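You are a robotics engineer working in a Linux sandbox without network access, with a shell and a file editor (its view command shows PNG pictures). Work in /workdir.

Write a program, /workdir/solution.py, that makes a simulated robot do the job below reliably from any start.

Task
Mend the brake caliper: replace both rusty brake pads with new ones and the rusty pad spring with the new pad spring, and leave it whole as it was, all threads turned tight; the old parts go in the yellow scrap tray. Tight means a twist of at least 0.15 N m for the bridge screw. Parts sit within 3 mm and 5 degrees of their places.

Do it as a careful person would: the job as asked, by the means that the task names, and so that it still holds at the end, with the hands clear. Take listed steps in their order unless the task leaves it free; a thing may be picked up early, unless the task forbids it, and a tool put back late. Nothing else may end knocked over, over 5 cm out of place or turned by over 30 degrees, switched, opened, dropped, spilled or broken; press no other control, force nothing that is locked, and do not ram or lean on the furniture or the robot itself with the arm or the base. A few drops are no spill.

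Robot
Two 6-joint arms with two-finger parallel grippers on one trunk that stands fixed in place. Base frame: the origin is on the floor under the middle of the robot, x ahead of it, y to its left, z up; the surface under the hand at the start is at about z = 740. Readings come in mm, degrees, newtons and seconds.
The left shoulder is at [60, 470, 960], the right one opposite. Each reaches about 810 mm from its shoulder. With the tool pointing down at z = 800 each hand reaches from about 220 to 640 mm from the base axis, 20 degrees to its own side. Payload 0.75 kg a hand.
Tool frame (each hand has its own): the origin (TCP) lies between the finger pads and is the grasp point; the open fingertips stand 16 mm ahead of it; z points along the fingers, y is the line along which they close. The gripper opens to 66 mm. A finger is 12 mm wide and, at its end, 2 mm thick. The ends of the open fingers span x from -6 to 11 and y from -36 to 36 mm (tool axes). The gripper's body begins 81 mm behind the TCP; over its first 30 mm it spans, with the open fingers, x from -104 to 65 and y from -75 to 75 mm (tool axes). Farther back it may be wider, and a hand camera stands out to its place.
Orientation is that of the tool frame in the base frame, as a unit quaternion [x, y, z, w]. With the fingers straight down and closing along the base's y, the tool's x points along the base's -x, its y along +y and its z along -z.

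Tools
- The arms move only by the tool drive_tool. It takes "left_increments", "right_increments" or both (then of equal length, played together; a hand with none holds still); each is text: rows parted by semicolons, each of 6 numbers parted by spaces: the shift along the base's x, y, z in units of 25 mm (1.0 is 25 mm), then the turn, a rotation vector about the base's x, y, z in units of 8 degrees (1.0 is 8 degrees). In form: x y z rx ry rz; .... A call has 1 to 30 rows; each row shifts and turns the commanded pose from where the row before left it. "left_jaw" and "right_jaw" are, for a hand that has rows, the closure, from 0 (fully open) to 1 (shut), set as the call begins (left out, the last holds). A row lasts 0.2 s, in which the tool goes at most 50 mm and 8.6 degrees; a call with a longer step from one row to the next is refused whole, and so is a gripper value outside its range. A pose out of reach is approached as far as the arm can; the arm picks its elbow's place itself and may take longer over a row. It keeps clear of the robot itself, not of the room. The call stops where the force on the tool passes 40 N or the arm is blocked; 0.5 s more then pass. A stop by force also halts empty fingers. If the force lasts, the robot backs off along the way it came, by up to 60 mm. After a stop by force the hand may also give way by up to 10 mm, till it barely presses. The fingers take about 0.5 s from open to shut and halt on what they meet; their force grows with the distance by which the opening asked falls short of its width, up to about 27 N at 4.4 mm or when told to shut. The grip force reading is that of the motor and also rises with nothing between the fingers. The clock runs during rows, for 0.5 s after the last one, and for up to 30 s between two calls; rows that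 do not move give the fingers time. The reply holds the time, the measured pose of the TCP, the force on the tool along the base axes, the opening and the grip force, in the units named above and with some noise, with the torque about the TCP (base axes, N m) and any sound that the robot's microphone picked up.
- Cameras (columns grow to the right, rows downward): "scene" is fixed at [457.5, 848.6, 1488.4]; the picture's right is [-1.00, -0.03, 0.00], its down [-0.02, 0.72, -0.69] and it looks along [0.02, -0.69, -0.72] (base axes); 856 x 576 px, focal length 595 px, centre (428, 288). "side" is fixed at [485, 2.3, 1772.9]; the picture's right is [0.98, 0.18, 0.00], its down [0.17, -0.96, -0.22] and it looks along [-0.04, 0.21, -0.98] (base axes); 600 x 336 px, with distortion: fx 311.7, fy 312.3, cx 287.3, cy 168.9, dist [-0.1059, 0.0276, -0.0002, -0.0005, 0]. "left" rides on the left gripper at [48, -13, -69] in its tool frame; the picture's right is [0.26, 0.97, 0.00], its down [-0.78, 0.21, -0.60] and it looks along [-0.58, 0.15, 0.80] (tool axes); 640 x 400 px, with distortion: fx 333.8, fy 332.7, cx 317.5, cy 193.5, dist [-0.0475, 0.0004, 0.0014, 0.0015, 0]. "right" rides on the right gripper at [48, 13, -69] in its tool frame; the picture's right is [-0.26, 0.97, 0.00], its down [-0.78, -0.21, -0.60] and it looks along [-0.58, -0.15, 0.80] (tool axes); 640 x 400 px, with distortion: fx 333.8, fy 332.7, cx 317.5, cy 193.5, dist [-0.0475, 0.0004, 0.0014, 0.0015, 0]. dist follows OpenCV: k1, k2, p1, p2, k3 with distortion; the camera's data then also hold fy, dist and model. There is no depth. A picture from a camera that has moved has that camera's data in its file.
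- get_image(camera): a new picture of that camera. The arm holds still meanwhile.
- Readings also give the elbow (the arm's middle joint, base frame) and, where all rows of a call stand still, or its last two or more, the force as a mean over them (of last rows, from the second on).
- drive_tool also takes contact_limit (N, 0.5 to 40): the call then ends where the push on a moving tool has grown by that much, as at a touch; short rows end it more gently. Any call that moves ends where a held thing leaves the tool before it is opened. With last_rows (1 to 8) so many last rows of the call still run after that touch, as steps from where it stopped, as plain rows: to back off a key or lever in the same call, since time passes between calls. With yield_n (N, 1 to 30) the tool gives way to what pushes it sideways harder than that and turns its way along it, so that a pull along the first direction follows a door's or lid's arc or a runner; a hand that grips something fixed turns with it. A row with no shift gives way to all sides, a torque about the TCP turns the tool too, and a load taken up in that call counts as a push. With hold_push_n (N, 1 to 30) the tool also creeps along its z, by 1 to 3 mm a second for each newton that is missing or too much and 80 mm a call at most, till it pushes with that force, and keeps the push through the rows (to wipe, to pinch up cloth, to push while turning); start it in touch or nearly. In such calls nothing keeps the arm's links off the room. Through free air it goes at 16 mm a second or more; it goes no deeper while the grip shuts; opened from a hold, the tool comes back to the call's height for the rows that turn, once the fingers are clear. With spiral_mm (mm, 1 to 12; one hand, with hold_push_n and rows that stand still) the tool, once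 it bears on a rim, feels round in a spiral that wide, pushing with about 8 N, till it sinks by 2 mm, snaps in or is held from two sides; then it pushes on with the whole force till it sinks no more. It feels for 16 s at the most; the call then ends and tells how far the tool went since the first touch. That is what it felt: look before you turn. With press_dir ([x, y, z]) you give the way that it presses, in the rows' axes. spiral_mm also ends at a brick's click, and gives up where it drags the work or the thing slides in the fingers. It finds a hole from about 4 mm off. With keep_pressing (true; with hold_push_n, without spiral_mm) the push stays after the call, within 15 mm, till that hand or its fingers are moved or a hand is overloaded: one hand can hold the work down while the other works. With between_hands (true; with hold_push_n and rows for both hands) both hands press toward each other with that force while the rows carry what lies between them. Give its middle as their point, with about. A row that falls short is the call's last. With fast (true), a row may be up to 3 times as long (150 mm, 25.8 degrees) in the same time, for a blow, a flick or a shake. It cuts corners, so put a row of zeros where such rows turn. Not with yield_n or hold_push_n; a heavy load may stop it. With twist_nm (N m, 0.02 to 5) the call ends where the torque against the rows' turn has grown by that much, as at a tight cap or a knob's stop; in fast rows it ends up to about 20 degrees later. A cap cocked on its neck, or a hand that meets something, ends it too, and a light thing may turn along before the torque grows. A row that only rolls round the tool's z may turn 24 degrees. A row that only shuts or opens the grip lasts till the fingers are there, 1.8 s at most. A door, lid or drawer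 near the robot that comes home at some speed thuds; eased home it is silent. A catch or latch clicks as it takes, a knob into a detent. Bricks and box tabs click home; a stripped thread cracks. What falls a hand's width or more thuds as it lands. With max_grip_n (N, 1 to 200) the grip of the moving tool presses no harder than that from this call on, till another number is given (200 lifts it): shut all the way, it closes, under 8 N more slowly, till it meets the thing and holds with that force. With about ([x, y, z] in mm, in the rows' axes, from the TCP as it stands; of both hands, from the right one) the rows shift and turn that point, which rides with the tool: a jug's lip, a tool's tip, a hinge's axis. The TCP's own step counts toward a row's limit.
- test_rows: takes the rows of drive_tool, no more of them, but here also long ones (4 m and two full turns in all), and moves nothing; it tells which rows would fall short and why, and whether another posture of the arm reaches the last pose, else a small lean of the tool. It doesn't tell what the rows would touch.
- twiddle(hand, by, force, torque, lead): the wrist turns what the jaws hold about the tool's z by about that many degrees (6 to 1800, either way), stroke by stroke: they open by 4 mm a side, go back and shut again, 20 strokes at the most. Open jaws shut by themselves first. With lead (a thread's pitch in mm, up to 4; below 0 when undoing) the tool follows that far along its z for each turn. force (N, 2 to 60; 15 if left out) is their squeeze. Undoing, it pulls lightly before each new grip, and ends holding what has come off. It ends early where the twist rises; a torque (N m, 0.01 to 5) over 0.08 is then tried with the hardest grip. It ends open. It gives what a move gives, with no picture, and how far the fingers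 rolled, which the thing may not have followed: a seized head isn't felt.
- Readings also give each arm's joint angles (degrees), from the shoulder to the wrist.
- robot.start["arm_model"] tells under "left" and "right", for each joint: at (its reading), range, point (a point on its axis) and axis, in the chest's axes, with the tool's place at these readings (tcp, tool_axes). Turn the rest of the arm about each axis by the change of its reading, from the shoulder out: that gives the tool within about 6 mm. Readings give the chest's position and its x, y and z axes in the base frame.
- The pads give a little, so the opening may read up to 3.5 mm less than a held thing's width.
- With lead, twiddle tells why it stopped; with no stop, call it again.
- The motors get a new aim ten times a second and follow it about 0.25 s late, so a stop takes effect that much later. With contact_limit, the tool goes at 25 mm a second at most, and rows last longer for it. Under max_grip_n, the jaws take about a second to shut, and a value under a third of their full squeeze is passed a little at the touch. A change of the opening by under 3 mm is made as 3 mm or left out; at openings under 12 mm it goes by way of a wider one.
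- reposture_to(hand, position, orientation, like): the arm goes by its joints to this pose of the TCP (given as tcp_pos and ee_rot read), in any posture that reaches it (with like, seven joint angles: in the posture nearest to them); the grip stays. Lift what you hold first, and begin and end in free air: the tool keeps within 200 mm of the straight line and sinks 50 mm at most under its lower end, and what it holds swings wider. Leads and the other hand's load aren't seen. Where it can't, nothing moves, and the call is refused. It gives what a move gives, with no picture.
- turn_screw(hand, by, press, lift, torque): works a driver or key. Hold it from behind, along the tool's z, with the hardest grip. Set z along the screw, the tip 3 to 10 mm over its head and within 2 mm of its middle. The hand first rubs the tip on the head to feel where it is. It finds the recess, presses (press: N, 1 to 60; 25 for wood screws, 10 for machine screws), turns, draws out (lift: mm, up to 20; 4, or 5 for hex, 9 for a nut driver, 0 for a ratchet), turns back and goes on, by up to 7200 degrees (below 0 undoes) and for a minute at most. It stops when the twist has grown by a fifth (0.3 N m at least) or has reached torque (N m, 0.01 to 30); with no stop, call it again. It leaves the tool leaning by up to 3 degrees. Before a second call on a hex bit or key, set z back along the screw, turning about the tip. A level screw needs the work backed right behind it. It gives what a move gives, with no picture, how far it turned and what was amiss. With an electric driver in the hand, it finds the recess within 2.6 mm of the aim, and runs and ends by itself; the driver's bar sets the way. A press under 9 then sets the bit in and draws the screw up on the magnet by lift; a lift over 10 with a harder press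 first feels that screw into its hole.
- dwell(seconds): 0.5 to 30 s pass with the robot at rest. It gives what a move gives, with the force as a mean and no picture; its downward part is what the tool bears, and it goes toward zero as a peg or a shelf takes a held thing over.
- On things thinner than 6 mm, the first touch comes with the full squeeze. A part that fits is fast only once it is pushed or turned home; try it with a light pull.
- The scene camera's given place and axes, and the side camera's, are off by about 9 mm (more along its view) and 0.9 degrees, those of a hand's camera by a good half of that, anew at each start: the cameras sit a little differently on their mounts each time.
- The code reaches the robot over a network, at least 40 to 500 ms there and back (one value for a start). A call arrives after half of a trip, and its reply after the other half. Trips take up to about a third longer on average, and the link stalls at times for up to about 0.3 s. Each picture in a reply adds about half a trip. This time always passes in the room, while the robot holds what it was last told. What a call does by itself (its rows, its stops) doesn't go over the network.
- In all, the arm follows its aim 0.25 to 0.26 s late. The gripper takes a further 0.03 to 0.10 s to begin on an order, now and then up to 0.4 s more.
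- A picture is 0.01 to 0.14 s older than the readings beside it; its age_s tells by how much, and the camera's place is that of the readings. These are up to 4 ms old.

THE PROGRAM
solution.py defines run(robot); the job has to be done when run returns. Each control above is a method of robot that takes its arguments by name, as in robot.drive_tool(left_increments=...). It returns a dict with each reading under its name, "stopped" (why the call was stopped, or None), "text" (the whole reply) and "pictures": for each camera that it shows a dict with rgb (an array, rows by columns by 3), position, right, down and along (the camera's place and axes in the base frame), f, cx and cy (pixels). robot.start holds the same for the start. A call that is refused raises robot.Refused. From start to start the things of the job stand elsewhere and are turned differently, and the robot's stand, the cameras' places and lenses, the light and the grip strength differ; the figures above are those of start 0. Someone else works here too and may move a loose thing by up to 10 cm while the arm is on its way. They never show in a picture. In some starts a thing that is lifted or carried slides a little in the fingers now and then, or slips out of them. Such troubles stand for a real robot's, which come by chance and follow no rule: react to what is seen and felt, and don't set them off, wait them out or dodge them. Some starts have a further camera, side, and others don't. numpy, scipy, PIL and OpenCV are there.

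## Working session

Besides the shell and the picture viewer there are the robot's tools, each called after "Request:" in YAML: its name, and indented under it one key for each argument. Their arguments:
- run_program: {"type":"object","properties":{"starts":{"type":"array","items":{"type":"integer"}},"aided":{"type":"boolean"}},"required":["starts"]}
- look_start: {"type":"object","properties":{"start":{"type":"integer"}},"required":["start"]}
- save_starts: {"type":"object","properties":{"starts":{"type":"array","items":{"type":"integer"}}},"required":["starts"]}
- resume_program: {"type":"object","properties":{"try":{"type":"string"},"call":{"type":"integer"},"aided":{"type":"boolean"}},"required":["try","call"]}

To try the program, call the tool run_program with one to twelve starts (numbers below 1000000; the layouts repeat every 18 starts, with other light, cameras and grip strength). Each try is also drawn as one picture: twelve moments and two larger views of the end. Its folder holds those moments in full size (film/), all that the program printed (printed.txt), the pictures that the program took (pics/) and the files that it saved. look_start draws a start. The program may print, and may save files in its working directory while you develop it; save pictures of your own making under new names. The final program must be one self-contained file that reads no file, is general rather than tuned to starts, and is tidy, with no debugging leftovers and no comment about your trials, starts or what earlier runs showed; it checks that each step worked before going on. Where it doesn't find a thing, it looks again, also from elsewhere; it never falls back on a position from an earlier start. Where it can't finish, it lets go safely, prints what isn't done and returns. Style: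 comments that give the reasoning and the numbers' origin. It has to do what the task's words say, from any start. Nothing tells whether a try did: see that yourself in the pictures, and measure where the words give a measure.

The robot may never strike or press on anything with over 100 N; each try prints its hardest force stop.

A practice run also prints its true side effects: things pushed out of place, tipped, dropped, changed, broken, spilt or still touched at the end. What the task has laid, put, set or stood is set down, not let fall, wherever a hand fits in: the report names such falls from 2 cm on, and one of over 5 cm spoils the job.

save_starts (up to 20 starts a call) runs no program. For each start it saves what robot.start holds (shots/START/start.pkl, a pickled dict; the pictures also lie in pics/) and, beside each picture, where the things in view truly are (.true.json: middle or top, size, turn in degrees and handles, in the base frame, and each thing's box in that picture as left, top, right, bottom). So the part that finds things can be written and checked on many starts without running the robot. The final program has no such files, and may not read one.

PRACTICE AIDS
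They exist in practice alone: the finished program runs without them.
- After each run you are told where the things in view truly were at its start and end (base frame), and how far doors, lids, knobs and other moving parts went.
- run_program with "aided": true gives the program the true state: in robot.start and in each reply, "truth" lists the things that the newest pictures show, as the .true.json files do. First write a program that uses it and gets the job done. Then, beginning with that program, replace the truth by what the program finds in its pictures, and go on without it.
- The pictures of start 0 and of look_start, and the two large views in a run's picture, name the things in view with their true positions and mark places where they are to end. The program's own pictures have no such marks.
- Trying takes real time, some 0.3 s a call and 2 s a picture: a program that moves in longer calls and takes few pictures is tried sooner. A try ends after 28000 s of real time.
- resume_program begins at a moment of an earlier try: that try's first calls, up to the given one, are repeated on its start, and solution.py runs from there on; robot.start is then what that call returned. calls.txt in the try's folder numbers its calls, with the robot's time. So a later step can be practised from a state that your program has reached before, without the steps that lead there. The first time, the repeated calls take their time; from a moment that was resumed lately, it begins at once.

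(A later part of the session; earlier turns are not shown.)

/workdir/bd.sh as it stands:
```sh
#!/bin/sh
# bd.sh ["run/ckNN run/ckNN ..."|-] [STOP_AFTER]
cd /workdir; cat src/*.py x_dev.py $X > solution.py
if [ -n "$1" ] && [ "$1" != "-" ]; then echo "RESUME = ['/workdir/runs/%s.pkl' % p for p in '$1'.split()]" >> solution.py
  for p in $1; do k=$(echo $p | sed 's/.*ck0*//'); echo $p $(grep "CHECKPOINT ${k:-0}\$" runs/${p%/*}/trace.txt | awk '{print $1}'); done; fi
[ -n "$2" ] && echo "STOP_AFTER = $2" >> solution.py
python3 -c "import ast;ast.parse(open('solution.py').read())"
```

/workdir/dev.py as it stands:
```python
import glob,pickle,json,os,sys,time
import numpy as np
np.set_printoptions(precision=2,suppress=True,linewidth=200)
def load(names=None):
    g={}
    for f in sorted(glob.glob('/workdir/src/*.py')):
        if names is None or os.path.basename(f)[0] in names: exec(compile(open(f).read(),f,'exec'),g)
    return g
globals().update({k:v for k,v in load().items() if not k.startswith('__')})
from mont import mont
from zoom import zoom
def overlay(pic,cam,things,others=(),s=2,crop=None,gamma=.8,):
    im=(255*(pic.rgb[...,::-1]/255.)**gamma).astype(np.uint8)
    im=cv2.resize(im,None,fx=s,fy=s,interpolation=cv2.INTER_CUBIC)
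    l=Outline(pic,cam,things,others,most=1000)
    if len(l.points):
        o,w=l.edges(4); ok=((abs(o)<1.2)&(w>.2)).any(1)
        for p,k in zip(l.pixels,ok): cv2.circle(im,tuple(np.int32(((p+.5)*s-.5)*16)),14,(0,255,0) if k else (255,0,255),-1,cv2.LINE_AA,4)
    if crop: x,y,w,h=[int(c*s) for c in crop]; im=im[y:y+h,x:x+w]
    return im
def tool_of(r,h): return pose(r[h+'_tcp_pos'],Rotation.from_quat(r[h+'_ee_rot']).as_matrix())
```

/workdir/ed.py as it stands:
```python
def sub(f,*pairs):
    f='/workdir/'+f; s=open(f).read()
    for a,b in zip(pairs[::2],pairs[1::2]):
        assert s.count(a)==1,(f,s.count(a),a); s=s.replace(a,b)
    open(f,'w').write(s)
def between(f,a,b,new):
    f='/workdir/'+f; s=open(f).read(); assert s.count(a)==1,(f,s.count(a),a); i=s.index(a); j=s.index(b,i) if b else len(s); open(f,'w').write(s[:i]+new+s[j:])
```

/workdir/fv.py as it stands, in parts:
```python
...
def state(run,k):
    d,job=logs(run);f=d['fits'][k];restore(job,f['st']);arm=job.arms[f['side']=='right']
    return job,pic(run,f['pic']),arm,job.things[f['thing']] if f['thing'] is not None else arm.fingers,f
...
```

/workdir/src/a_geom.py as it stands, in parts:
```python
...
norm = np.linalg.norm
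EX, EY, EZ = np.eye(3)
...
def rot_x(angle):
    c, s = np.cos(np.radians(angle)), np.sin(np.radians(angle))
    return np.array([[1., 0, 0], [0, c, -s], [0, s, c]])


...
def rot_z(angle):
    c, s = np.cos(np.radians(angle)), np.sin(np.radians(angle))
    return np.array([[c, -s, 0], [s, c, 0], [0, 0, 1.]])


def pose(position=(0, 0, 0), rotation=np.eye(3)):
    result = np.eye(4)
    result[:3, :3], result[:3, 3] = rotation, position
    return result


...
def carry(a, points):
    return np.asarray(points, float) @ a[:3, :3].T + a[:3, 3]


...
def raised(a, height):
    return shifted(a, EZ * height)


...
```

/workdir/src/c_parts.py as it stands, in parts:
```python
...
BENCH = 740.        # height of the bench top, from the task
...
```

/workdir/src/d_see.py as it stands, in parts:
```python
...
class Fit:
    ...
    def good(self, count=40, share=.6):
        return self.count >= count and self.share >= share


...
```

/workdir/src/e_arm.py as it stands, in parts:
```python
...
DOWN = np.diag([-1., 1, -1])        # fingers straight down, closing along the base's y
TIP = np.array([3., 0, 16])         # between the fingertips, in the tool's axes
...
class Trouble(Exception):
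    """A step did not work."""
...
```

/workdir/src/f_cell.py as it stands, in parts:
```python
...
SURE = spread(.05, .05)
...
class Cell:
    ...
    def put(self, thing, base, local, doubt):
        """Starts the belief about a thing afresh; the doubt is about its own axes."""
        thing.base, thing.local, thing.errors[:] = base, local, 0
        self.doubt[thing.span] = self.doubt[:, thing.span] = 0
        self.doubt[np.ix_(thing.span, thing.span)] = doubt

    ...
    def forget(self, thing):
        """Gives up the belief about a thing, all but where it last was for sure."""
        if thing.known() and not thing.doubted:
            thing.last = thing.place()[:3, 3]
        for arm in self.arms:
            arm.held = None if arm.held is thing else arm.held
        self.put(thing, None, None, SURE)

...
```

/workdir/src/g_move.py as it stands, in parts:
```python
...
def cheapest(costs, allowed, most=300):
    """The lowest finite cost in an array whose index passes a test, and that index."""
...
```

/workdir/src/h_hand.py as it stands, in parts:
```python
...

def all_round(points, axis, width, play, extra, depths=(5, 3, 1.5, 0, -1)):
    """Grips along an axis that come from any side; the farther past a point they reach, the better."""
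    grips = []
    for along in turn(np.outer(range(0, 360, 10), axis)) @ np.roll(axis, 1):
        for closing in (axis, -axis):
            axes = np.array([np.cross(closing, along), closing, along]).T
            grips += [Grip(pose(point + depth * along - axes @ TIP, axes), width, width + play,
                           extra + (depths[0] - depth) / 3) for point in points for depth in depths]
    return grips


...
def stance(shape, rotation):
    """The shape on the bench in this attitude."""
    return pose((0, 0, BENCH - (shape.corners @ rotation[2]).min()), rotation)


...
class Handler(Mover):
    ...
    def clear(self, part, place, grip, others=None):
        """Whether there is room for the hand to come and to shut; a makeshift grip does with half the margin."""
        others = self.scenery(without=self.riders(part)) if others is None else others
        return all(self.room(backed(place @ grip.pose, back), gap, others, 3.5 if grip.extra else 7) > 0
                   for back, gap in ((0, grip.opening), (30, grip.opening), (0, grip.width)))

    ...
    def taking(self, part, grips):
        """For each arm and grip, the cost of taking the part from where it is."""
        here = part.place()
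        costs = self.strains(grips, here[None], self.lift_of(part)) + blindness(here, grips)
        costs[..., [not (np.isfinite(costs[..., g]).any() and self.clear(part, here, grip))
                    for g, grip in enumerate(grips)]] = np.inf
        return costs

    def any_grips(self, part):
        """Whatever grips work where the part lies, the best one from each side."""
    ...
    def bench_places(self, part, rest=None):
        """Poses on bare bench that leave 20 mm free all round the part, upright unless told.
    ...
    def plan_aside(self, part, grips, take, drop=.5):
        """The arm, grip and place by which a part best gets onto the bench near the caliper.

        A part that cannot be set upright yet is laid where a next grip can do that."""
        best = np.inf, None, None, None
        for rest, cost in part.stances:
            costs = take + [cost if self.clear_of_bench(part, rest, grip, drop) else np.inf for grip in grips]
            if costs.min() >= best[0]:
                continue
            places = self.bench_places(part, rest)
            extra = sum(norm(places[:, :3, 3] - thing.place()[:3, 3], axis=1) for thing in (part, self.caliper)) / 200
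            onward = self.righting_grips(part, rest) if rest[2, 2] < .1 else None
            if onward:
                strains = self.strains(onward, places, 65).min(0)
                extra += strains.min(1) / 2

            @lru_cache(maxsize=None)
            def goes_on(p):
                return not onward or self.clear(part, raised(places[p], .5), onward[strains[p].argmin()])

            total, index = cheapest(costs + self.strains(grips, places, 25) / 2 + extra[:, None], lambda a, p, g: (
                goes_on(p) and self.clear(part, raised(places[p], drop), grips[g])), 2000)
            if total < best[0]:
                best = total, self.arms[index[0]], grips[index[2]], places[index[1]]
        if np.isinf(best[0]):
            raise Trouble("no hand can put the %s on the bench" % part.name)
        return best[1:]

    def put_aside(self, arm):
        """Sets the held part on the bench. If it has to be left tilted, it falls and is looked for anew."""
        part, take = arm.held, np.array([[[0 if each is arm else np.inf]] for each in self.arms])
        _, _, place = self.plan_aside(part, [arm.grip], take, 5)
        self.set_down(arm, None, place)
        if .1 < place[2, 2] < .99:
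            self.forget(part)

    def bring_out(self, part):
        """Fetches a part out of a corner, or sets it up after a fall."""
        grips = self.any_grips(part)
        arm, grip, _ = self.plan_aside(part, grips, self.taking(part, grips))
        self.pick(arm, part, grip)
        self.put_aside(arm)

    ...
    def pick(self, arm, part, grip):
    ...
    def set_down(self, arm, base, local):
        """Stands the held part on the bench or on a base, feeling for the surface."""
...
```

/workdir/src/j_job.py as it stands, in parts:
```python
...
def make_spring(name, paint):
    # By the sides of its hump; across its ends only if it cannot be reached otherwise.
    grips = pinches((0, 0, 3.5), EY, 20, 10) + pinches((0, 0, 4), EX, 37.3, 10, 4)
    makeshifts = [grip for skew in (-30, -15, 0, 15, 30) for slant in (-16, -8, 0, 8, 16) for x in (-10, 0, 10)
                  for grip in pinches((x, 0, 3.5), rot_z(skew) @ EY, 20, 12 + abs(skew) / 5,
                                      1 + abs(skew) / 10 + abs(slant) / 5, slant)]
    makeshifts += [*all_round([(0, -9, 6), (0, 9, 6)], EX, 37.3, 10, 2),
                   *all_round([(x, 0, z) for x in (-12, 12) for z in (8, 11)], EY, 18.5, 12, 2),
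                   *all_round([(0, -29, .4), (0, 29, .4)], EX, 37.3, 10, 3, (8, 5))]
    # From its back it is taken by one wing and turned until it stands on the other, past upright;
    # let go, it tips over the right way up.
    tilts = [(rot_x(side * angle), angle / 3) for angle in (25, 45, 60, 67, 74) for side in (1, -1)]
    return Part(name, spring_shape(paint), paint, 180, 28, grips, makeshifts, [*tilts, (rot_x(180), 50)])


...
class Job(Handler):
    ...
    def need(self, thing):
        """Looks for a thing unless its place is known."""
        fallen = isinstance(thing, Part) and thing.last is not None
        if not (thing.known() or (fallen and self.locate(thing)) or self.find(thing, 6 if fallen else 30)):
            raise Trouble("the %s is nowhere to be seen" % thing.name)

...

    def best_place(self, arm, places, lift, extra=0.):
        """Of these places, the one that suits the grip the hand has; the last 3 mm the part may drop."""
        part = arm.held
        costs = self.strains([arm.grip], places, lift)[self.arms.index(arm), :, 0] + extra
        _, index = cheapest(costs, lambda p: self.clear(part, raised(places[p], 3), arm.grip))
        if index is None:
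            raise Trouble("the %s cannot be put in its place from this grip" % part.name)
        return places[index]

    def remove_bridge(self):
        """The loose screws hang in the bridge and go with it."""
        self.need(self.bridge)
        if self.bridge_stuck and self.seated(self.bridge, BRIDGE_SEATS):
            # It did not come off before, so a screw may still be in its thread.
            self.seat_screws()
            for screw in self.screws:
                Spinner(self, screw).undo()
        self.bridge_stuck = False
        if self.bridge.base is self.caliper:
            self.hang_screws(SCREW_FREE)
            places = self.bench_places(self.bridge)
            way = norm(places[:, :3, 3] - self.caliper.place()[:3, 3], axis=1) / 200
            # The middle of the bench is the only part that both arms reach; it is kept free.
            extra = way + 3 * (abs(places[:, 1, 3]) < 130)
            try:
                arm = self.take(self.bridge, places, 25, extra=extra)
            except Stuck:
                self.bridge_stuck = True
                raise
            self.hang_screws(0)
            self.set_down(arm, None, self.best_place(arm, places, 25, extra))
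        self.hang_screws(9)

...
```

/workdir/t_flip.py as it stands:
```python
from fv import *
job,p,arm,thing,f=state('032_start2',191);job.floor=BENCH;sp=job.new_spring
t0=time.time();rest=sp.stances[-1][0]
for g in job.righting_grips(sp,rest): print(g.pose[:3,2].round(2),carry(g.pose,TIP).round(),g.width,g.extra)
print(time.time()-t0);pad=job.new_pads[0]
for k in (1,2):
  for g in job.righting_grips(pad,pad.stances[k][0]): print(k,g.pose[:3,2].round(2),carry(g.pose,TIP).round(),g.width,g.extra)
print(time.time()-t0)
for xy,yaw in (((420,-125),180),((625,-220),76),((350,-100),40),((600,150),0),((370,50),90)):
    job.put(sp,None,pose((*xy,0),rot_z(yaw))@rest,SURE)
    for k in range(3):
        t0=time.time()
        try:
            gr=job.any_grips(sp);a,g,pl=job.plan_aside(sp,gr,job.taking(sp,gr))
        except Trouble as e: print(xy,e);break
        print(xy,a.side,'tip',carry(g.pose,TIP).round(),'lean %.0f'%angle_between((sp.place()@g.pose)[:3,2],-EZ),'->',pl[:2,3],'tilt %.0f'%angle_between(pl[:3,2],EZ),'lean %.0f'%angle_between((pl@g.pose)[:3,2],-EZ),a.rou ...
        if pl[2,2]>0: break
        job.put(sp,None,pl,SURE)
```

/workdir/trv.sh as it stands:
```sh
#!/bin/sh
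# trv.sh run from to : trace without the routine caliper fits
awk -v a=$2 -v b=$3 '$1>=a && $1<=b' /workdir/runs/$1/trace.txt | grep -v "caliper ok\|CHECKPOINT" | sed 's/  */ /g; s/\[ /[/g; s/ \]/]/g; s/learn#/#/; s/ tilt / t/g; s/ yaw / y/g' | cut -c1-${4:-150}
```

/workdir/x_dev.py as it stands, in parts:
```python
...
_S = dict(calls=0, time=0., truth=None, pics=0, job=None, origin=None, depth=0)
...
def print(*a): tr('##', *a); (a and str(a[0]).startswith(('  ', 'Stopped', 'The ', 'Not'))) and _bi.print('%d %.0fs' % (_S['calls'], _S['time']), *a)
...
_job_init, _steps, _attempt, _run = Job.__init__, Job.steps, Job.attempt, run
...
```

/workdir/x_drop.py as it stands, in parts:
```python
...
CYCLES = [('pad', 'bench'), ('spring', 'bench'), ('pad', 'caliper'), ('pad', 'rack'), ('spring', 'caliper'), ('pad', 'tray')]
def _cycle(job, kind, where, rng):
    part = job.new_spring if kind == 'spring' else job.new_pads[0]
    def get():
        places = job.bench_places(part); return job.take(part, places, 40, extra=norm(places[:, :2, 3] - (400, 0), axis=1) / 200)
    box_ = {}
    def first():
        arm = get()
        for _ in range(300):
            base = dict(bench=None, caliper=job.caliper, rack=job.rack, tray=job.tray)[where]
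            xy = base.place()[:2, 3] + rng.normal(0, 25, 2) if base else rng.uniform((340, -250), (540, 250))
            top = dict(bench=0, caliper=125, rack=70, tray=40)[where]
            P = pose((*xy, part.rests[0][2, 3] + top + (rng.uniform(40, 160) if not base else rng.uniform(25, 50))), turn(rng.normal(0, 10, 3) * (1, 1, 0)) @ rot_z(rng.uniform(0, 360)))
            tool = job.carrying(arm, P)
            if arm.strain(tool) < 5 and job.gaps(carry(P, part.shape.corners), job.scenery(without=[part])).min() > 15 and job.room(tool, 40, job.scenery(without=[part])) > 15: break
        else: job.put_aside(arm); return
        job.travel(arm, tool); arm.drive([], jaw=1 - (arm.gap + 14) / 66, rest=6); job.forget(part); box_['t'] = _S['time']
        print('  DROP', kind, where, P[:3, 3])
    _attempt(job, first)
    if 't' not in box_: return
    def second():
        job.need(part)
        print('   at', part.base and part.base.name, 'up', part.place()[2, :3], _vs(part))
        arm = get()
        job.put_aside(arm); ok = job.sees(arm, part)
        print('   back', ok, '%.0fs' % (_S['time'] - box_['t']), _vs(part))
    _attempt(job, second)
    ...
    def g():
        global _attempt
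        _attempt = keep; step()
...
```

```bash
cd /workdir && cat ed.py && python3 - <<'E'
from ed import *
sub('src/h_hand.py','''def all_round(points, axis, width, play, extra, depths=(5, 3, 1.5, 0, -1)):''','''def all_round(points, axis, width, play, extra, depths=(5, 3, 1.5, 0, -1), step=10):''')
sub('src/h_hand.py','np.outer(range(0, 360, 10), axis)','np.outer(range(0, 360, step), axis)')
sub('src/j_job.py','EX, 37.3, 10, 3, (8, 5))]','EX, 37.3, 10, 3, (8, 5), 15)]')
sub('src/h_hand.py','''            if onward:
                strains = self.strains(onward, places, 65).min(0)''','''            if onward == []:
                continue
            if onward:
                strains = self.strains(onward, places, 65).min(0)''')
E
./bd.sh && python3 t_flip.py
```

```text
def sub(f,*pairs):
    f='/workdir/'+f; s=open(f).read()
    for a,b in zip(pairs[::2],pairs[1::2]):
        assert s.count(a)==1,(f,s.count(a),a); s=s.replace(a,b)
    open(f,'w').write(s)
def between(f,a,b,new):
    f='/workdir/'+f; s=open(f).read(); assert s.count(a)==1,(f,s.count(a),a); i=s.index(a); j=s.index(b,i) if b else len(s); open(f,'w').write(s[:i]+new+s[j:])
[ 0.   -0.71  0.71] [ 0. 23.  6.] 37.3 3.0
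[0.   0.71 0.71] [  0. -23.   6.] 37.3 3.0
[ 0.   -0.71  0.71] [ 0. 23.  6.] 37.3 3.0
[0.   0.71 0.71] [  0. -23.   6.] 37.3 3.0
0.31969332695007324
1 [ 0.77  0.   -0.64] [-1.  0. 18.] 27.5 1.0
1 [ 0.77  0.   -0.64] [-1.  0. 21.] 27.5 1.0
2 [-0.87  0.   -0.5 ] [-5.  0. 21.] 27.5 2.666666666666667
2 [-0.87  0.   -0.5 ] [-5.  0. 24.] 27.5 2.666666666666667
2 [-0.77  0.   -0.64] [-4.  0. 22.] 27.5 3.0
0.6829023361206055
(420, -125) right tip [ 0. -7.  8.] lean 40 -> [ 445. -100.] tilt 74 lean 66 [  24.   64.   72.   72.   70. -133.] 3s
(625, -220) right tip [ 0. -9.  6.] lean 40 -> [ 445. -100.] tilt 74 lean 66 [  24.   64.   72.   71.   70. -133.] 1s
(350, -100) right tip [ 0. 23.  6.] lean 45 -> [370. -75.] tilt 74 lean 61 [31. 53. 89. 75. 61. 42.] 2s
(600, 150) left tip [  0. -26.   5.] lean 30 -> [320.  25.] tilt 180 lean 30 [-50.  46.  95. -55.  25.  87.] 1s
(600, 150) left tip [ 0. -7.  8.] lean 40 -> [345.  25.] tilt 74 lean 66 [ -41.   53.   99. -120.   51.  154.] 4s
(370, 50) left tip [ 0.  9. 11.] lean 0 -> [320.  50.] tilt 180 lean 0 [-58.  57.  66.  -3.  58.  13.] 2s
(370, 50) right tip [0. 7. 8.] lean 40 -> [345.  50.] tilt 74 lean 66 [  51.   58.   87.  116.   42. -147.] 3s
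```

```bash
cd /workdir && python3 - <<'E'
from ed import *
between('src/h_hand.py','''    def put_aside(self, arm):''','''    def bring_out(self, part):''','''    def best_place(self, arm, places, lift, extra=0.):
        """Of these places, the one that suits the grip the hand has; the last 3 mm the part may drop."""
        part = arm.held
        costs = self.strains([arm.grip], places, lift)[self.arms.index(arm), :, 0] + extra
        _, index = cheapest(costs, lambda p: self.clear(part, raised(places[p], 3), arm.grip))
        if index is None:
            raise Trouble("the %s cannot be put in its place from this grip" % part.name)
        return places[index]

    def put_aside(self, arm):
        """Sets the held part on the bench. If it has to be left tilted, it topples and is looked for anew."""
        part, take = arm.held, np.array([[[0 if each is arm else np.inf]] for each in self.arms])
        try:
            _, _, place = self.plan_aside(part, [arm.grip], take, 5)
        except Trouble:
            # It has swung too far in the fingers, so it is put down as it hangs from an upright hand.
            rest = stance(part.shape, DOWN @ arm.grip.pose[:3, :3].T)
            places = self.bench_places(part, raised(rest, max(0, BENCH - carry(rest @ arm.grip.pose, TIP)[2])))
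            place = self.best_place(arm, places, 25, norm(places[:, :3, 3] - part.place()[:3, 3], axis=1) / 200)
        self.set_down(arm, None, place)
        if max(abs(place[2, :3])) < .999:
            self.forget(part)

''')
between('src/j_job.py','''    def best_place(self, arm, places, lift, extra=0.):''','''    def remove_bridge(self):''','')
sub('x_drop.py','''def _cycle(job, kind, where, rng):
    part = job.new_spring if kind == 'spring' else job.new_pads[0]
''','''def _cycle(job, kind, where, rng):
    part = job.new_spring if kind == 'spring' else job.new_pads[0]
    def flip():
        job.need(part); keep = part.stances
        part.stances = [(stance(part.shape, rot_x(s * a)), 0) for s in (1, -1) for a in (106, 112)]; job.righting_grips = lambda *a: None
        try:
            grips = [g for g in job.any_grips(part) if g.width > 30]
            arm, grip, _ = job.plan_aside(part, grips, job.taking(part, grips)); job.pick(arm, part, grip); job.put_aside(arm)
        finally: part.stances = keep; del job.righting_grips
        box_['t'] = _S['time']; print('  FLIPPED')
''','''    _attempt(job, first)
''','''    _attempt(job, flip if where == 'flip' else first)
''')
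E
cp x_drop.py x_flip.py; echo "CYCLES=[('spring','flip')]*3" >> x_flip.py
X=x_flip.py ./bd.sh "032_start2/ck01 032_start11/ck01"
```

```text
032_start2/ck01 71
032_start11/ck01 81
```

Request:
resume_program:
  try: "032_start2"
  call: 71
  aided: true

```text
start 2: the program ran to its end; ended at 209 s after 2 calls; force stops 0; side effects: none; picture: runs/035_start2/film.png
truly, at the start (base frame, mm): new brake pad middle [498.0, -210.0, 776.0], turned -90.0 degrees; new brake pad middle [552.0, -210.0, 776.0], turned -90.0 degrees; new pad spring middle [699.0, -262.0, 746.0], turned -103.0 degrees; pad bridge middle [475.0, 50.0, 844.0], turned -90.0 degrees; bridge screw middle [475.0, 106.0, 843.0], turned -90.0 degrees; bridge screw middle [475.0, -6.0, 843.0], turned -90.0 degrees; rusty brake pad middle [456.0, 50.0, 816.0], turned -90.0 degrees; rusty brake pad middle [494.0, 50.0, 816.0], turned 90.0 degrees; rusty pad spring middle [475.0, 50.0, 836.0], turned -90.0 degrees; scrap top [485.0, 330.0, 744.0], turned -88.0 degrees; yellow scrap tray middle [485.0, 330.0, 760.0], turned -88.0 degrees; green t-handle hex key middle [320.0, -264.0, 800.0], turned -180.0 degrees
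truly, at the end (base frame, mm): new brake pad middle [498.0, -210.0, 776.0], turned -90.0 degrees; new brake pad middle [552.0, -210.0, 776.0], turned -90.0 degrees; new pad spring middle [699.0, -262.0, 746.0], turned -103.0 degrees; pad bridge middle [475.0, 50.0, 844.0], turned -90.0 degrees; bridge screw middle [475.0, 106.0, 843.0], turned -90.0 degrees; bridge screw middle [475.0, -6.0, 843.0], turned -90.0 degrees; rusty brake pad middle [456.0, 50.0, 816.0], turned -90.0 degrees; rusty brake pad middle [494.0, 50.0, 816.0], turned 90.0 degrees; rusty pad spring middle [475.0, 50.0, 836.0], turned -90.0 degrees; scrap top [485.0, 330.0, 744.0], turned -88.0 degrees; yellow scrap tray middle [485.0, 330.0, 760.0], turned -88.0 degrees; green t-handle hex key middle [320.0, -264.0, 800.0], turned -180.0 degrees; caliper leaflet middle [755.0, 31.0, 873.0], turned -84.0 degrees
resume 032_start2/ck01.pkl 3.4
ob.plan_aside(part, grips, job.taking(part, grips)); job.pick(arm, part, grip); job.put_aside(arm)
                                               ~~~~~~~~~~^^^^^^^^^^^^^
  File "solution.py", line 1460, in taking
    costs = self.strains(grips, here[None], self.lift_of(part)) + blindness(here, grips)
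            ~~~~~~~~~~~~^^^^^^^^^^^^^^^^^^^^^^^^^^^^^^^^^^^^^^^
  File "solution.py", line 1443, in strains
    tools = places[:, None] @ np.array([grip.pose for grip in grips])
            ~~~~~~~~~~~~~~~~^~~~~~~~~~~~~~~~~~~~~~~~~~~~~~~~~~~~~~~~~
ValueError: matmul: Input operand 1 has a mismatch in its core dimension 0, with gufunc signature (n?,k),(k,m?)->(n?,m?) (size 0 is different from 4)

calls 72 pics 0 sim 209s real 6s cpu 5s
```

Request:
resume_program:
  try: "032_start11"
  call: 81
  aided: true

```text
start 11: the program ran to its end; ended at 252 s after 5 calls; force stops 0; side effects: none; picture: runs/036_start11/film.png
truly, at the start (base frame, mm): new brake pad middle [498.0, -310.0, 776.0], turned -90.0 degrees; new brake pad middle [552.0, -310.0, 776.0], turned -90.0 degrees; new pad spring middle [348.0, -5.0, 746.0], turned 63.0 degrees; pad bridge middle [475.0, -50.0, 844.0], turned -90.0 degrees; bridge screw middle [475.0, 6.0, 843.0], turned -90.0 degrees; bridge screw middle [475.0, -106.0, 843.0], turned -90.0 degrees; rusty brake pad middle [456.0, -50.0, 816.0], turned -90.0 degrees; rusty brake pad middle [494.0, -50.0, 816.0], turned 90.0 degrees; rusty pad spring middle [475.0, -50.0, 836.0], turned -90.0 degrees; scrap top [485.0, 230.0, 744.0], turned -88.0 degrees; green t-handle hex key middle [320.0, -364.0, 800.0], turned -180.0 degrees; yellow scrap tray middle [485.0, 230.0, 760.0], turned -88.0 degrees
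truly, at the end (base frame, mm): new brake pad middle [498.0, -310.0, 776.0], turned -90.0 degrees; new brake pad middle [552.0, -310.0, 776.0], turned -90.0 degrees; new pad spring middle [348.0, -5.0, 746.0], turned 63.0 degrees; pad bridge middle [475.0, -50.0, 844.0], turned -90.0 degrees; bridge screw middle [475.0, 6.0, 843.0], turned -90.0 degrees; bridge screw middle [475.0, -106.0, 843.0], turned -90.0 degrees; rusty brake pad middle [456.0, -50.0, 816.0], turned -90.0 degrees; rusty brake pad middle [494.0, -50.0, 816.0], turned 90.0 degrees; rusty pad spring middle [475.0, -50.0, 836.0], turned -90.0 degrees; scrap top [485.0, 230.0, 744.0], turned -88.0 degrees; green t-handle hex key middle [320.0, -364.0, 800.0], turned -180.0 degrees; yellow scrap tray middle [485.0, 230.0, 760.0], turned -88.0 degrees
resume 032_start11/ck01.pkl 2.6
82 212s   no hand can put the new spring on the bench; trying again
82 212s   no hand can put the new spring on the bench; trying again
82 212s   no hand can put the new spring on the bench; trying again
82 212s   no hand can put the new spring on the bench; trying again
82 212s   no hand can put the new spring on the bench; trying again
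82 212s   no hand can put the new spring on the bench; trying again
82 212s   no hand can put the new spring on the bench; trying again
82 212s   no hand can put the new spring on the bench; trying again
82 212s   no hand can put the new spring on the bench; trying again
82 212s   no hand can put the new spring on the bench; trying again
82 212s   no hand can put the new spring on the bench; trying again
82 212s Stopped, since no hand can put the new spring on the bench. Not done: cycle; cycle; cycle.
calls 85 pics 0 sim 252s real 45s cpu 35s
```

```bash
cd /workdir && python3 - <<'E'
from ed import *
sub('x_drop.py','''        job.need(part); keep = part.stances
''','''        job.need(part); keep = part.stances
        if part.place()[0, 3] > 580: get(); job.put_aside(job.busy)
''','''            grips = [g for g in job.any_grips(part) if g.width > 30]
''','''            grips = [g for g in all_round([(0, -9, 9), (0, 9, 9)], EX, 37.3, 10, 2, (3, 1), 15) if abs(g.pose[2, 2] + .707) < .01]
''')
E
cp x_drop.py x_flip.py; echo "CYCLES=[('spring','flip')]*3" >> x_flip.py
cat > t_flip2.py <<'E'
from fv import *
job,p,arm,thing,f=state('032_start11',25);job.floor=BENCH;part=job.new_spring
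job.put(part,None,pose((348,-5,740),rot_z(153)),SURE)
part.stances = [(stance(part.shape, rot_x(s * a)), 0) for s in (1, -1) for a in (106, 112)]; job.righting_grips = lambda *a: None
grips = [g for g in all_round([(0, -9, 9), (0, 9, 9)], EX, 37.3, 10, 2, (3, 1), 15) if abs(g.pose[2, 2] + .707) < .01]
print(len(grips),job.taking(part,grips).round(1))
for xy,yaw in (((348,-5),153),((400,-150),0),((400,-150),90)):
  job.put(part,None,pose((*xy,740),rot_z(yaw)),SURE)
  try: print(job.plan_aside(part,grips,job.taking(part,grips))[2].round(1))
  except Trouble as e: print(e)
E
python3 t_flip2.py
```

```text
16 [[[inf inf inf inf inf inf inf inf inf inf inf inf inf inf inf inf]]

 [[inf inf inf inf inf inf inf inf inf inf inf inf inf inf inf inf]]]
no hand can put the new spring on the bench
[[  -0.8   -0.2    0.6  345. ]
 [  -0.6    0.2   -0.7 -125. ]
 [   0.    -1.    -0.3  778.7]
 [   0.     0.     0.     1. ]]
no hand can put the new spring on the bench
```

```bash
cd /workdir && python3 - <<'E'
from ed import *
between('x_drop.py','''    def flip():''','''    def get():''','''    def flip():
        job.need(part); keep = part.stances
        over = [(stance(part.shape, rot_x(s * a)), 0) for s in (1, -1) for a in (106, 112)]
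        grips = [g for g in all_round([(0, -9, 9), (0, 9, 9)], EX, 37.3, 10, 2, (3, 1), 15) if abs(g.pose[2, 2] + .707) < .01]
        def plan():
            part.stances = over; job.righting_grips = lambda *a: None
            try: return job.plan_aside(part, grips, job.taking(part, grips))
            finally: part.stances = keep; del job.righting_grips
        try: plan()
        except Trouble:
            places = job.bench_places(part); was = part.local; good = []
            for p in rng.permutation(places[job.strains(grips, places, 30).min((0, 2)) < 7]):
                part.local = p
                try: plan(); good.append(p)
                except Trouble: pass
                if len(good) > 2: break
            part.local = was; arm = job.take(part, np.array(good), 25); job.set_down(arm, None, job.best_place(arm, np.array(good), 25))
        arm, grip, place = plan(); job.pick(arm, part, grip); job.set_down(arm, None, place); job.forget(part)
        box_['t'] = _S['time']; print('  FLIPPED')
''')
E
cp x_drop.py x_flip.py; echo "CYCLES=[('spring','flip')]*3" >> x_flip.py; X=x_flip.py ./bd.sh "032_start2/ck01 032_start11/ck01"
```

```text
032_start2/ck01 71
032_start11/ck01 81
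```

Request:
resume_program:
  try: "032_start2"
  call: 71
  aided: true

```text
start 2: the program ran to its end; ended at 1149 s after 435 calls; force stops 0; side effects: none; picture: runs/037_start2/film.png
truly, at the start (base frame, mm): new brake pad middle [498.0, -210.0, 776.0], turned -90.0 degrees; new brake pad middle [552.0, -210.0, 776.0], turned -90.0 degrees; new pad spring middle [699.0, -262.0, 746.0], turned -103.0 degrees; pad bridge middle [475.0, 50.0, 844.0], turned -90.0 degrees; bridge screw middle [475.0, 106.0, 843.0], turned -90.0 degrees; bridge screw middle [475.0, -6.0, 843.0], turned -90.0 degrees; rusty brake pad middle [456.0, 50.0, 816.0], turned -90.0 degrees; rusty brake pad middle [494.0, 50.0, 816.0], turned 90.0 degrees; rusty pad spring middle [475.0, 50.0, 836.0], turned -90.0 degrees; scrap top [485.0, 330.0, 744.0], turned -88.0 degrees; yellow scrap tray middle [485.0, 330.0, 760.0], turned -88.0 degrees; green t-handle hex key middle [320.0, -264.0, 800.0], turned -180.0 degrees
truly, at the end (base frame, mm): new brake pad middle [501.0, -210.0, 777.0], turned -90.0 degrees; new brake pad middle [552.0, -210.0, 776.0], turned -90.0 degrees; new pad spring middle [418.0, -149.0, 746.0], turned 110.0 degrees; pad bridge middle [475.0, 50.0, 844.0], turned -90.0 degrees; bridge screw middle [475.0, 106.0, 843.0], turned -90.0 degrees; bridge screw middle [475.0, -6.0, 843.0], turned -90.0 degrees; rusty brake pad middle [456.0, 50.0, 816.0], turned -90.0 degrees; rusty brake pad middle [494.0, 50.0, 816.0], turned 90.0 degrees; rusty pad spring middle [475.0, 50.0, 836.0], turned -90.0 degrees; scrap top [485.0, 330.0, 744.0], turned -88.0 degrees; green t-handle hex key middle [320.0, -264.0, 800.0], turned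 -180.0 degrees; yellow scrap tray middle [485.0, 330.0, 760.0], turned -88.0 degrees
resume 032_start2/ck01.pkl 3.4
126 324s   FLIPPED
145 383s    at None up [-0. -0. -1.] at [  66.8 -423.4    7.5] yaw -160 tilt 180 ERR [ 2.8 -0.4  1.5] yaw -1 tilt 180
217 531s    back True 207s at [  46.6 -402.2    7.2] yaw -159 tilt 0 ERR [ 1.6 -1.2  1.2] yaw -0 tilt 0
243 583s   FLIPPED
263 642s    at None up [-0. -0. -1.] at [  57.2 -405.5    7.1] yaw -161 tilt 180 ERR [ 2.2 -0.5  1.1] yaw 0 tilt 180
336 794s    back True 211s at [ -56.3 -199.8    6.7] yaw -159 tilt 0 ERR [ 0.7 -0.8  0.7] yaw -0 tilt 0
388 898s   FLIPPED
407 952s    at None up [ 0. -0. -1.] at [ -65.5 -255.     6.7] yaw -160 tilt 180 ERR [ 0.5 -1.   0.7] yaw 1 tilt 180
503 1139s    back True 241s at [ -56.4 -199.8    6.8] yaw 20 tilt 0 ERR [ 0.6 -0.8  0.8] yaw 0 tilt 0
503 1139s The caliper is mended.
calls 505 pics 93 sim 1149s real 482s cpu 106s
```

Request:
resume_program:
  try: "032_start11"
  call: 81
  aided: true

```text
start 11: the program ran to its end; ended at 1273 s after 510 calls; force stops 0; side effects: none; picture: runs/038_start11/film.png
truly, at the start (base frame, mm): new brake pad middle [498.0, -310.0, 776.0], turned -90.0 degrees; new brake pad middle [552.0, -310.0, 776.0], turned -90.0 degrees; new pad spring middle [348.0, -5.0, 746.0], turned 63.0 degrees; pad bridge middle [475.0, -50.0, 844.0], turned -90.0 degrees; bridge screw middle [475.0, 6.0, 843.0], turned -90.0 degrees; bridge screw middle [475.0, -106.0, 843.0], turned -90.0 degrees; rusty brake pad middle [456.0, -50.0, 816.0], turned -90.0 degrees; rusty brake pad middle [494.0, -50.0, 816.0], turned 90.0 degrees; rusty pad spring middle [475.0, -50.0, 836.0], turned -90.0 degrees; scrap top [485.0, 230.0, 744.0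], turned -88.0 degrees; green t-handle hex key middle [320.0, -364.0, 800.0], turned -180.0 degrees; yellow scrap tray middle [485.0, 230.0, 760.0], turned -88.0 degrees
truly, at the end (base frame, mm): new brake pad middle [498.0, -310.0, 776.0], turned -90.0 degrees; new brake pad middle [552.0, -310.0, 776.0], turned -90.0 degrees; new pad spring middle [346.0, 100.0, 746.0], turned 111.0 degrees; pad bridge middle [475.0, -50.0, 844.0], turned -90.0 degrees; bridge screw middle [475.0, 6.0, 843.0], turned -90.0 degrees; bridge screw middle [475.0, -106.0, 843.0], turned -90.0 degrees; rusty brake pad middle [456.0, -50.0, 816.0], turned -90.0 degrees; rusty brake pad middle [494.0, -50.0, 816.0], turned 90.0 degrees; rusty pad spring middle [475.0, -50.0, 836.0], turned -90.0 degrees; scrap top [495.0, 225.0, 744.0], turned -86.0 degrees; green t-handle hex key middle [320.0, -364.0, 800.0], turned -180.0 degrees; yellow scrap tray middle [495.0, 225.0, 760.0], turned -86.0 degrees
resume 032_start11/ck01.pkl 2.6
141 346s   FLIPPED
164 406s    at None up [-0. -0. -1.] at [-117.3  236.7    7. ] yaw 119 tilt 180 ERR [-0.3 -0.3  1. ] yaw -0 tilt 180
259 583s    back True 237s at [-131.1  151.3    6.8] yaw 20 tilt 0 ERR [-0.1  0.3  0.8] yaw 0 tilt 0
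316 697s   FLIPPED
335 745s    at None up [ 0. -0.  1.] at [-108.4  188.     6.8] yaw -60 tilt 0 ERR [-0.4  0.   0.8] yaw -0 tilt 0
361 786s    back True 89s at [-130.3  151.4    6.8] yaw 20 tilt 0 ERR [-0.3  0.4  0.8] yaw 0 tilt 0
438 937s   FLIPPED
459 990s    at None up [-0.  0. -1.] at [-110.5  267.     6.9] yaw -54 tilt 180 ERR [-0.5 -0.   0.9] yaw -0 tilt 180
536 1144s   the new spring is not where it was; trying again
560 1211s    at None up [-0. -0.  1.] at [-192.7  183.9    6.9] yaw -180 tilt 0 ERR [-0.7 -0.1  0.9] yaw -1 tilt 0
588 1262s    back True 325s at [-128.9  150.4    7. ] yaw -159 tilt 0 ERR [0.1 0.4 1. ] yaw -0 tilt 0
588 1262s The caliper is mended.
calls 590 pics 105 sim 1273s real 544s cpu 120s
```

```bash
cd /workdir && ./trv.sh 038_start11 81 600 170 | grep -v "settle\|new spring ok\|lower\|shut" | head -90; python3 - <<'E'
import pickle
for run,name in (('038_start11','yellow scrap tray'),('037_start2','new brake pad')):
    d=pickle.load(open('/workdir/runs/%s/fits.pkl'%run,'rb'));last=None
    for f in d['fits']:
        t=sorted([tuple(round(c) for c in x['centre']) for x in f['truth'] or [] if x['name']==name])
        if t and t!=last: print(run,f['call'],t);last=t
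E
```

```text
 82 212 ## cycle
 82 212 aside left rel [0. -0.7 -0.7] tip [0. 6.9 6.9] w 37.3 to [345. 175. 778.7] up [0. 1. -0.3] lean 61
 82 212 aside right rel [0. -0.7 -0.7] tip [0. 6.9 6.9] w 37.3 to [370. -200. 778.7] up [0. 1. -0.3] lean 61
 82 212 aside right rel [0. 0.7 -0.7] tip [0. -6.9 6.9] w 37.3 to [345. 125. 778.7] up [0. -1. -0.3] lean 61
 82 212 pick new spring left w 20 x0.0 lean 5 [-59. 63. 54. 0. 58. -33.] at [-127.5 44.5 6.2] y153 t0
 98 249 set_down None [320. 300. 740.] 180
 105 268 release at [-153.1 349.6 6.3] y-180 t1 ERR [1.9 -1.4 -27.7] y0 t1 lead [-0.2 2.4 0.3 0.2 -0.6 -0.5]
 109 273 aside left rel [0. 0.7 -0.7] tip [0. -6.9 6.9] w 37.3 to [345. 175. 778.7] up [0. -1. -0.3] lean 61
 109 273 pick new spring left w 37.3 x2.0 lean 45 [-1. 40. 128. -83. 45. -16.] at [-153. 349.5 6.9] y-180 t0 ERR [2. -1.5 -27.1] y0 t1
 126 308 set_down None [345. 175. 778.7] -60
 130 328 #9 p10 l new spring NO 84/0.62 d 0.0/0.0 at [-125.4 230.3 60.5] y-60 t106 ERR [0.6 1.3 -0.5] y1 t106
 130 328 refit [0.5 -0.2 -0.4 0.2 -0.7 0.8] gap 37.0
 137 341 release at [-123.1 230.8 27.6] y-60 t106 ERR [2.9 1.8 -33.4] y1 t106 lead [-0.6 1.3 -0.2 0.6 -1.2 -1.6]
 141 346 ## FLIPPED
 143 349 whereabouts new spring [347.3 175.8 778.7]
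 158 388 wit#0 [359.2 184.2 752.] up [-0. -0. -1.]
 164 406 located True None [-0. -0. -1.] at [-117.3 236.7 7.] y119 t180 ERR [-0.3 -0.3 1.] y-0 t180
 164 406 ## at None up [-0. -0. -1.] at [-117.3 236.7 7.] y119 t180 ERR [-0.3 -0.3 1.] y-0 t180
 164 406 aside left rel [0. 0. 1.] tip [0. -9. 11.] w 37.3 to [320. 175. 752.6] up [0. 0. -1.] lean 0
 164 406 pick new spring left w 37.3 x2.0 lean 0 [-43. 43. 96. -3. 40. -71.] at [-117.3 236.7 7.] y119 t180 ERR [-0.3 -0.3 1.] y-0 t180
 180 427 aside left rel [0. 0. 1.] tip [0.1 -8.9 10.6] w 37.3 to [320. 175. 752.6] up [0. 0. -1.] lean 0
 180 427 set_down None [320. 175. 752.6] 0
 185 439 release at [-155.7 226.3 6.7] y1 t180 ERR [1.3 -0.7 -22.3] y1 t179 lead [0.1 1.4 -0.2 -0.2 -0.7 0.2]
 189 444 aside left rel [0. 0.6 0.8] tip [0. -7.1 8.3] w 37.3 to [345. 100. 778.5] up [0. -1. 0.3] lean 66
 189 444 pick new spring left w 37.3 x2.7 lean 40 [-28. 40. 121. -98. 33. -29.] at [-155.7 226.3 6.8] y1 t180 ERR [1.3 -0.7 -22.2] y1 t179
 203 476 aside left rel [0. 0.6 0.8] tip [-0.1 -7.1 8.3] w 37.3 to [345. 100. 778.5] up [0. -1. 0.3] lean 66
 203 476 set_down None [345. 100. 778.5] 180
 212 498 release at [-127.5 143. 39.3] y-179 t73 ERR [0.5 -1. -26.7] y-0 t69 lead [0.3 1.5 0.5 0.4 -0.4 0.3]
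 216 503 whereabouts new spring [348. 96.8 778.5]
 231 540 wit#1 [349.5 112.2 739.8] up [0. -0. 1.]
 237 557 located True None [0. -0. 1.] at [-126.4 164.5 6.8] y1 t0 ERR [0.6 -0.5 0.8] y-0 t0
 237 557 pick new spring left w 20 x0.0 lean 0 [-50. 49. 82. -3. 48. -50.] at [-126.4 164.5 6.8] y1 t0 ERR [0.6 -0.5 0.8] y-0 t0
 250 571 aside left rel [0. 0. -1.] tip [1.6 0. 4.5] w 20 to [345. 100. 740.] up [0. 0. 1.] lean 1
 250 571 set_down None [345. 100. 740.] 20
 254 578 release at [-131.4 151.9 6.7] y20 t0 ERR [-1.4 -0.1 -24.3] y0 t1 lead [0.2 1.3 0.6 0.2 -0.9 -0.3]
 259 583 ## back True 237s at [-131.1 151.3 6.8] y20 t0 ERR [-0.1 0.3 0.8] y0 t0
 259 583 ## cycle
 259 583 aside left rel [0. -0.7 -0.7] tip [0. 6.9 6.9] w 37.3 to [345. 225. 778.7] up [0. 1. -0.3] lean 61
 259 583 aside right rel [0. -0.7 -0.7] tip [0. -11.1 6.9] w 37.3 to [370. -200. 778.7] up [0. 1. -0.3] lean 61
 259 583 aside left rel [0. -0.7 -0.7] tip [0. 6.9 6.9] w 37.3 to [345. 125. 778.7] up [0. 1. -0.3] lean 61
 259 583 pick new spring left w 20 x0.0 lean 15 [-58. 49. 84. 18. 45. -92.] at [-131.1 151.3 6.8] y20 t0 ERR [-0.1 0.3 0.8] y0 t0
 275 606 set_down None [320. 225. 740.] 180
 283 629 release at [-156.1 275.8 6.5] y-179 t0 ERR [-0.1 -2.2 -22.5] y1 t1 lead [-0.1 1.3 -0.3 -0. -0.7 0.5]
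 287 634 aside left rel [0. -0.7 -0.7] tip [0. 6.9 6.9] w 37.3 to [345. 125. 778.7] up [0. 1. -0.3] lean 61
 287 634 pick new spring left w 37.3 x2.0 lean 45 [-56. 61. 74. 19. 85. 24.] at [-156.1 275.8 6.9] y-179 t0 ERR [-0.1 -2.2 -22.1] y1 t1
 301 660 set_down None [345. 125. 778.7] 120
 305 674 #40 p46 l new spring NO 80/0.58 d 0.0/0.0 at [-123.9 181.5 59.7] y120 t106 ERR [0.1 0.5 -0.3] y3 t106
 305 674 refit [-9.6 -1. -1. 0.3 -50.9 0.3] gap 37.0
 311 691 release at [-125.5 179.3 20.4] y120 t106 ERR [-1.5 -1.7 -39.6] y3 t106 lead [0.3 0.8 -0.4 -0.3 -0.3 0.3]
 316 697 ## FLIPPED
 316 697 whereabouts new spring [344.7 124.4 778.7]
 329 728 wit#2 [367.7 136. 740.8] up [0. 0. 1.]
 335 745 located True None [0. -0. 1.] at [-108.4 188. 6.8] y-60 t0 ERR [-0.4 0. 0.8] y-0 t0
 335 745 ## at None up [0. -0. 1.] at [-108.4 188. 6.8] y-60 t0 ERR [-0.4 0. 0.8] y-0 t0
 335 745 pick new spring left w 37.3 x4.0 lean 0 [-47. 48. 85. -3. 46. 104.] at [-108.4 188. 6.8] y-60 t0 ERR [-0.4 0. 0.8] y-0 t0
 350 767 aside left rel [-0. -0. -1.] tip [0. 1.2 3.1] w 37.3 to [345. 100. 740.] up [0. 0. 1.] lean 0
 350 767 set_down None [345. 100. 740.] 20
 356 781 release at [-131.1 151.4 6.9] y20 t0 ERR [-2.1 0.4 -26.1] y-1 t0 lead [0.2 1.3 0.4 -0.2 -0.8 0.2]
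 361 786 ## back True 89s at [-130.3 151.4 6.8] y20 t0 ERR [-0.3 0.4 0.8] y0 t0
 361 786 ## cycle
 361 786 aside right rel [0. -0.7 -0.7] tip [0. 6.9 6.9] w 37.3 to [420. -300. 778.7] up [0. 1. -0.3] lean 61
 361 786 aside left rel [0. 0.7 -0.7] tip [0. -6.9 6.9] w 37.3 to [345. 200. 778.7] up [0. -1. -0.3] lean 61
 361 786 aside right rel [0. -0.7 -0.7] tip [0. 6.9 6.9] w 37.3 to [420. -300. 778.7] up [0. 1. -0.3] lean 61
 361 786 pick new spring left w 20 x0.0 lean 10 [-56. 49. 83. 10. 45. -84.] at [-130.3 151.4 6.8] y20 t0 ERR [-0.3 0.4 0.8] y0 t0
 373 808 set_down None [345. 100. 740.] -160
 380 829 release at [-129.4 151.3 6.8] y-160 t0 ERR [-4.4 1.3 -27.2] y0 t1 lead [-0.2 1.4 0.3 -0.1 -0.5 0.3]
 384 834 pick new spring left w 20 x0.0 lean 0 [-51. 50. 80. -3. 49. -71.] at [-129.4 151.3 6.7] y-160 t0 ERR [-4.4 1.3 -27.3] y0 t1
 400 856 set_down None [320. 375. 740.] 160
 407 875 release at [-154.1 425.5 5.7] y160 t1 ERR [-0.1 -1.5 -28.3] y0 t1 lead [0.2 2.4 0. -0.4 -0.9 0.4]
 411 880 aside left rel [0. 0.7 -0.7] tip [0. -6.9 6.9] w 37.3 to [345. 200. 778.7] up [0. -1. -0.3] lean 61
 411 880 pick new spring left w 37.3 x2.0 lean 45 [12. 44. 115. -49. 57. -20.] at [-154. 425.5 7.] y160 t0 ERR [-0. -1.5 -27.] y0 t1
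 424 901 set_down None [345. 200. 778.7] -60
 428 919 #64 p72 l new spring NO 77/0.57 d 0.0/0.0 at [-124.3 255.1 62.7] y-60 t106 ERR [0.7 1.1 -0.3] y-0 t106
 428 919 refit [0.5 -0.2 -0.3 0.1 -0.7 0.8] gap 37.0
 434 932 release at [-121.8 255.7 25.2] y-60 t106 ERR [3.2 1.7 -37.8] y0 t106 lead [-0.6 1.6 0.3 0.3 -0.1 -0.8]
 438 937 ## FLIPPED
 440 939 whereabouts new spring [348.6 200.8 778.7]
 455 976 wit#3 [365.4 214.8 752.6] up [0. -0. -1.]
 459 990 located True None [-0. 0. -1.] at [-110.5 267. 6.9] y-54 t180 ERR [-0.5 -0. 0.9] y-0 t180
 459 990 ## at None up [-0. 0. -1.] at [-110.5 267. 6.9] y-54 t180 ERR [-0.5 -0. 0.9] y-0 t180
 459 990 aside left rel [0. -0.2 1.] tip [0. 8.1 10.9] w 37.3 to [320. 175. 752.6] up [0. 0. -1.] lean 10
 459 990 pick new spring left w 37.3 x2.0 lean 10 [-45. 41. 101. 13. 37. -92.] at [-110.5 267. 6.9] y-54 t180 ERR [-0.5 -0. 0.9] y-0 t180
 472 1009 aside left rel [0. -0.2 1.] tip [-0.1 8.1 11.1] w 37.3 to [320. 175. 752.6] up [0. 0. -1.] lean 10
 472 1009 set_down None [320. 175. 752.6] 180
 479 1026 release at [-155.8 225.9 6.4] y180 t179 ERR [-0.8 -1.1 -25.6] y-0 t179 lead [-0.2 1.5 0.1 0.2 -0.1 -0.8]
 483 1030 aside left rel [0. -0.6 0.8] tip [0. 7.1 8.3] w 37.3 to [345. 100. 778.5] up [0. 1. 0.3] lean 66
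 483 1030 pick new spring left w 37.3 x2.7 lean 40 [-28. 40. 121. -97. 33. -29.] at [-155.9 226. 6.8] y180 t180 ERR [-0.9 -1. -25.2] y-0 t179
 498 1058 aside left rel [0. -0.6 0.8] tip [0.1 7.7 8.2] w 37.3 to [345. 100. 778.5] up [0. 1. 0.3] lean 66
 498 1058 set_down None [345. 100. 778.5] 0
 506 1079 release at [-129.2 143.4 40.4] y0 t73 ERR [-0.2 -0.6 -24.6] y0 t74 lead [0.3 1. -0.1 -0.2 -0.1 0.5]
038_start11 89 [(485, 230, 760)]
038_start11 161 [(492, 228, 760)]
038_start11 457 [(495, 225, 760)]
037_start2 76 [(498, -210, 776), (552, -210, 776)]
037_start2 477 [(502, -210, 777), (552, -210, 776)]
037_start2 495 [(501, -210, 777), (552, -210, 776)]
```

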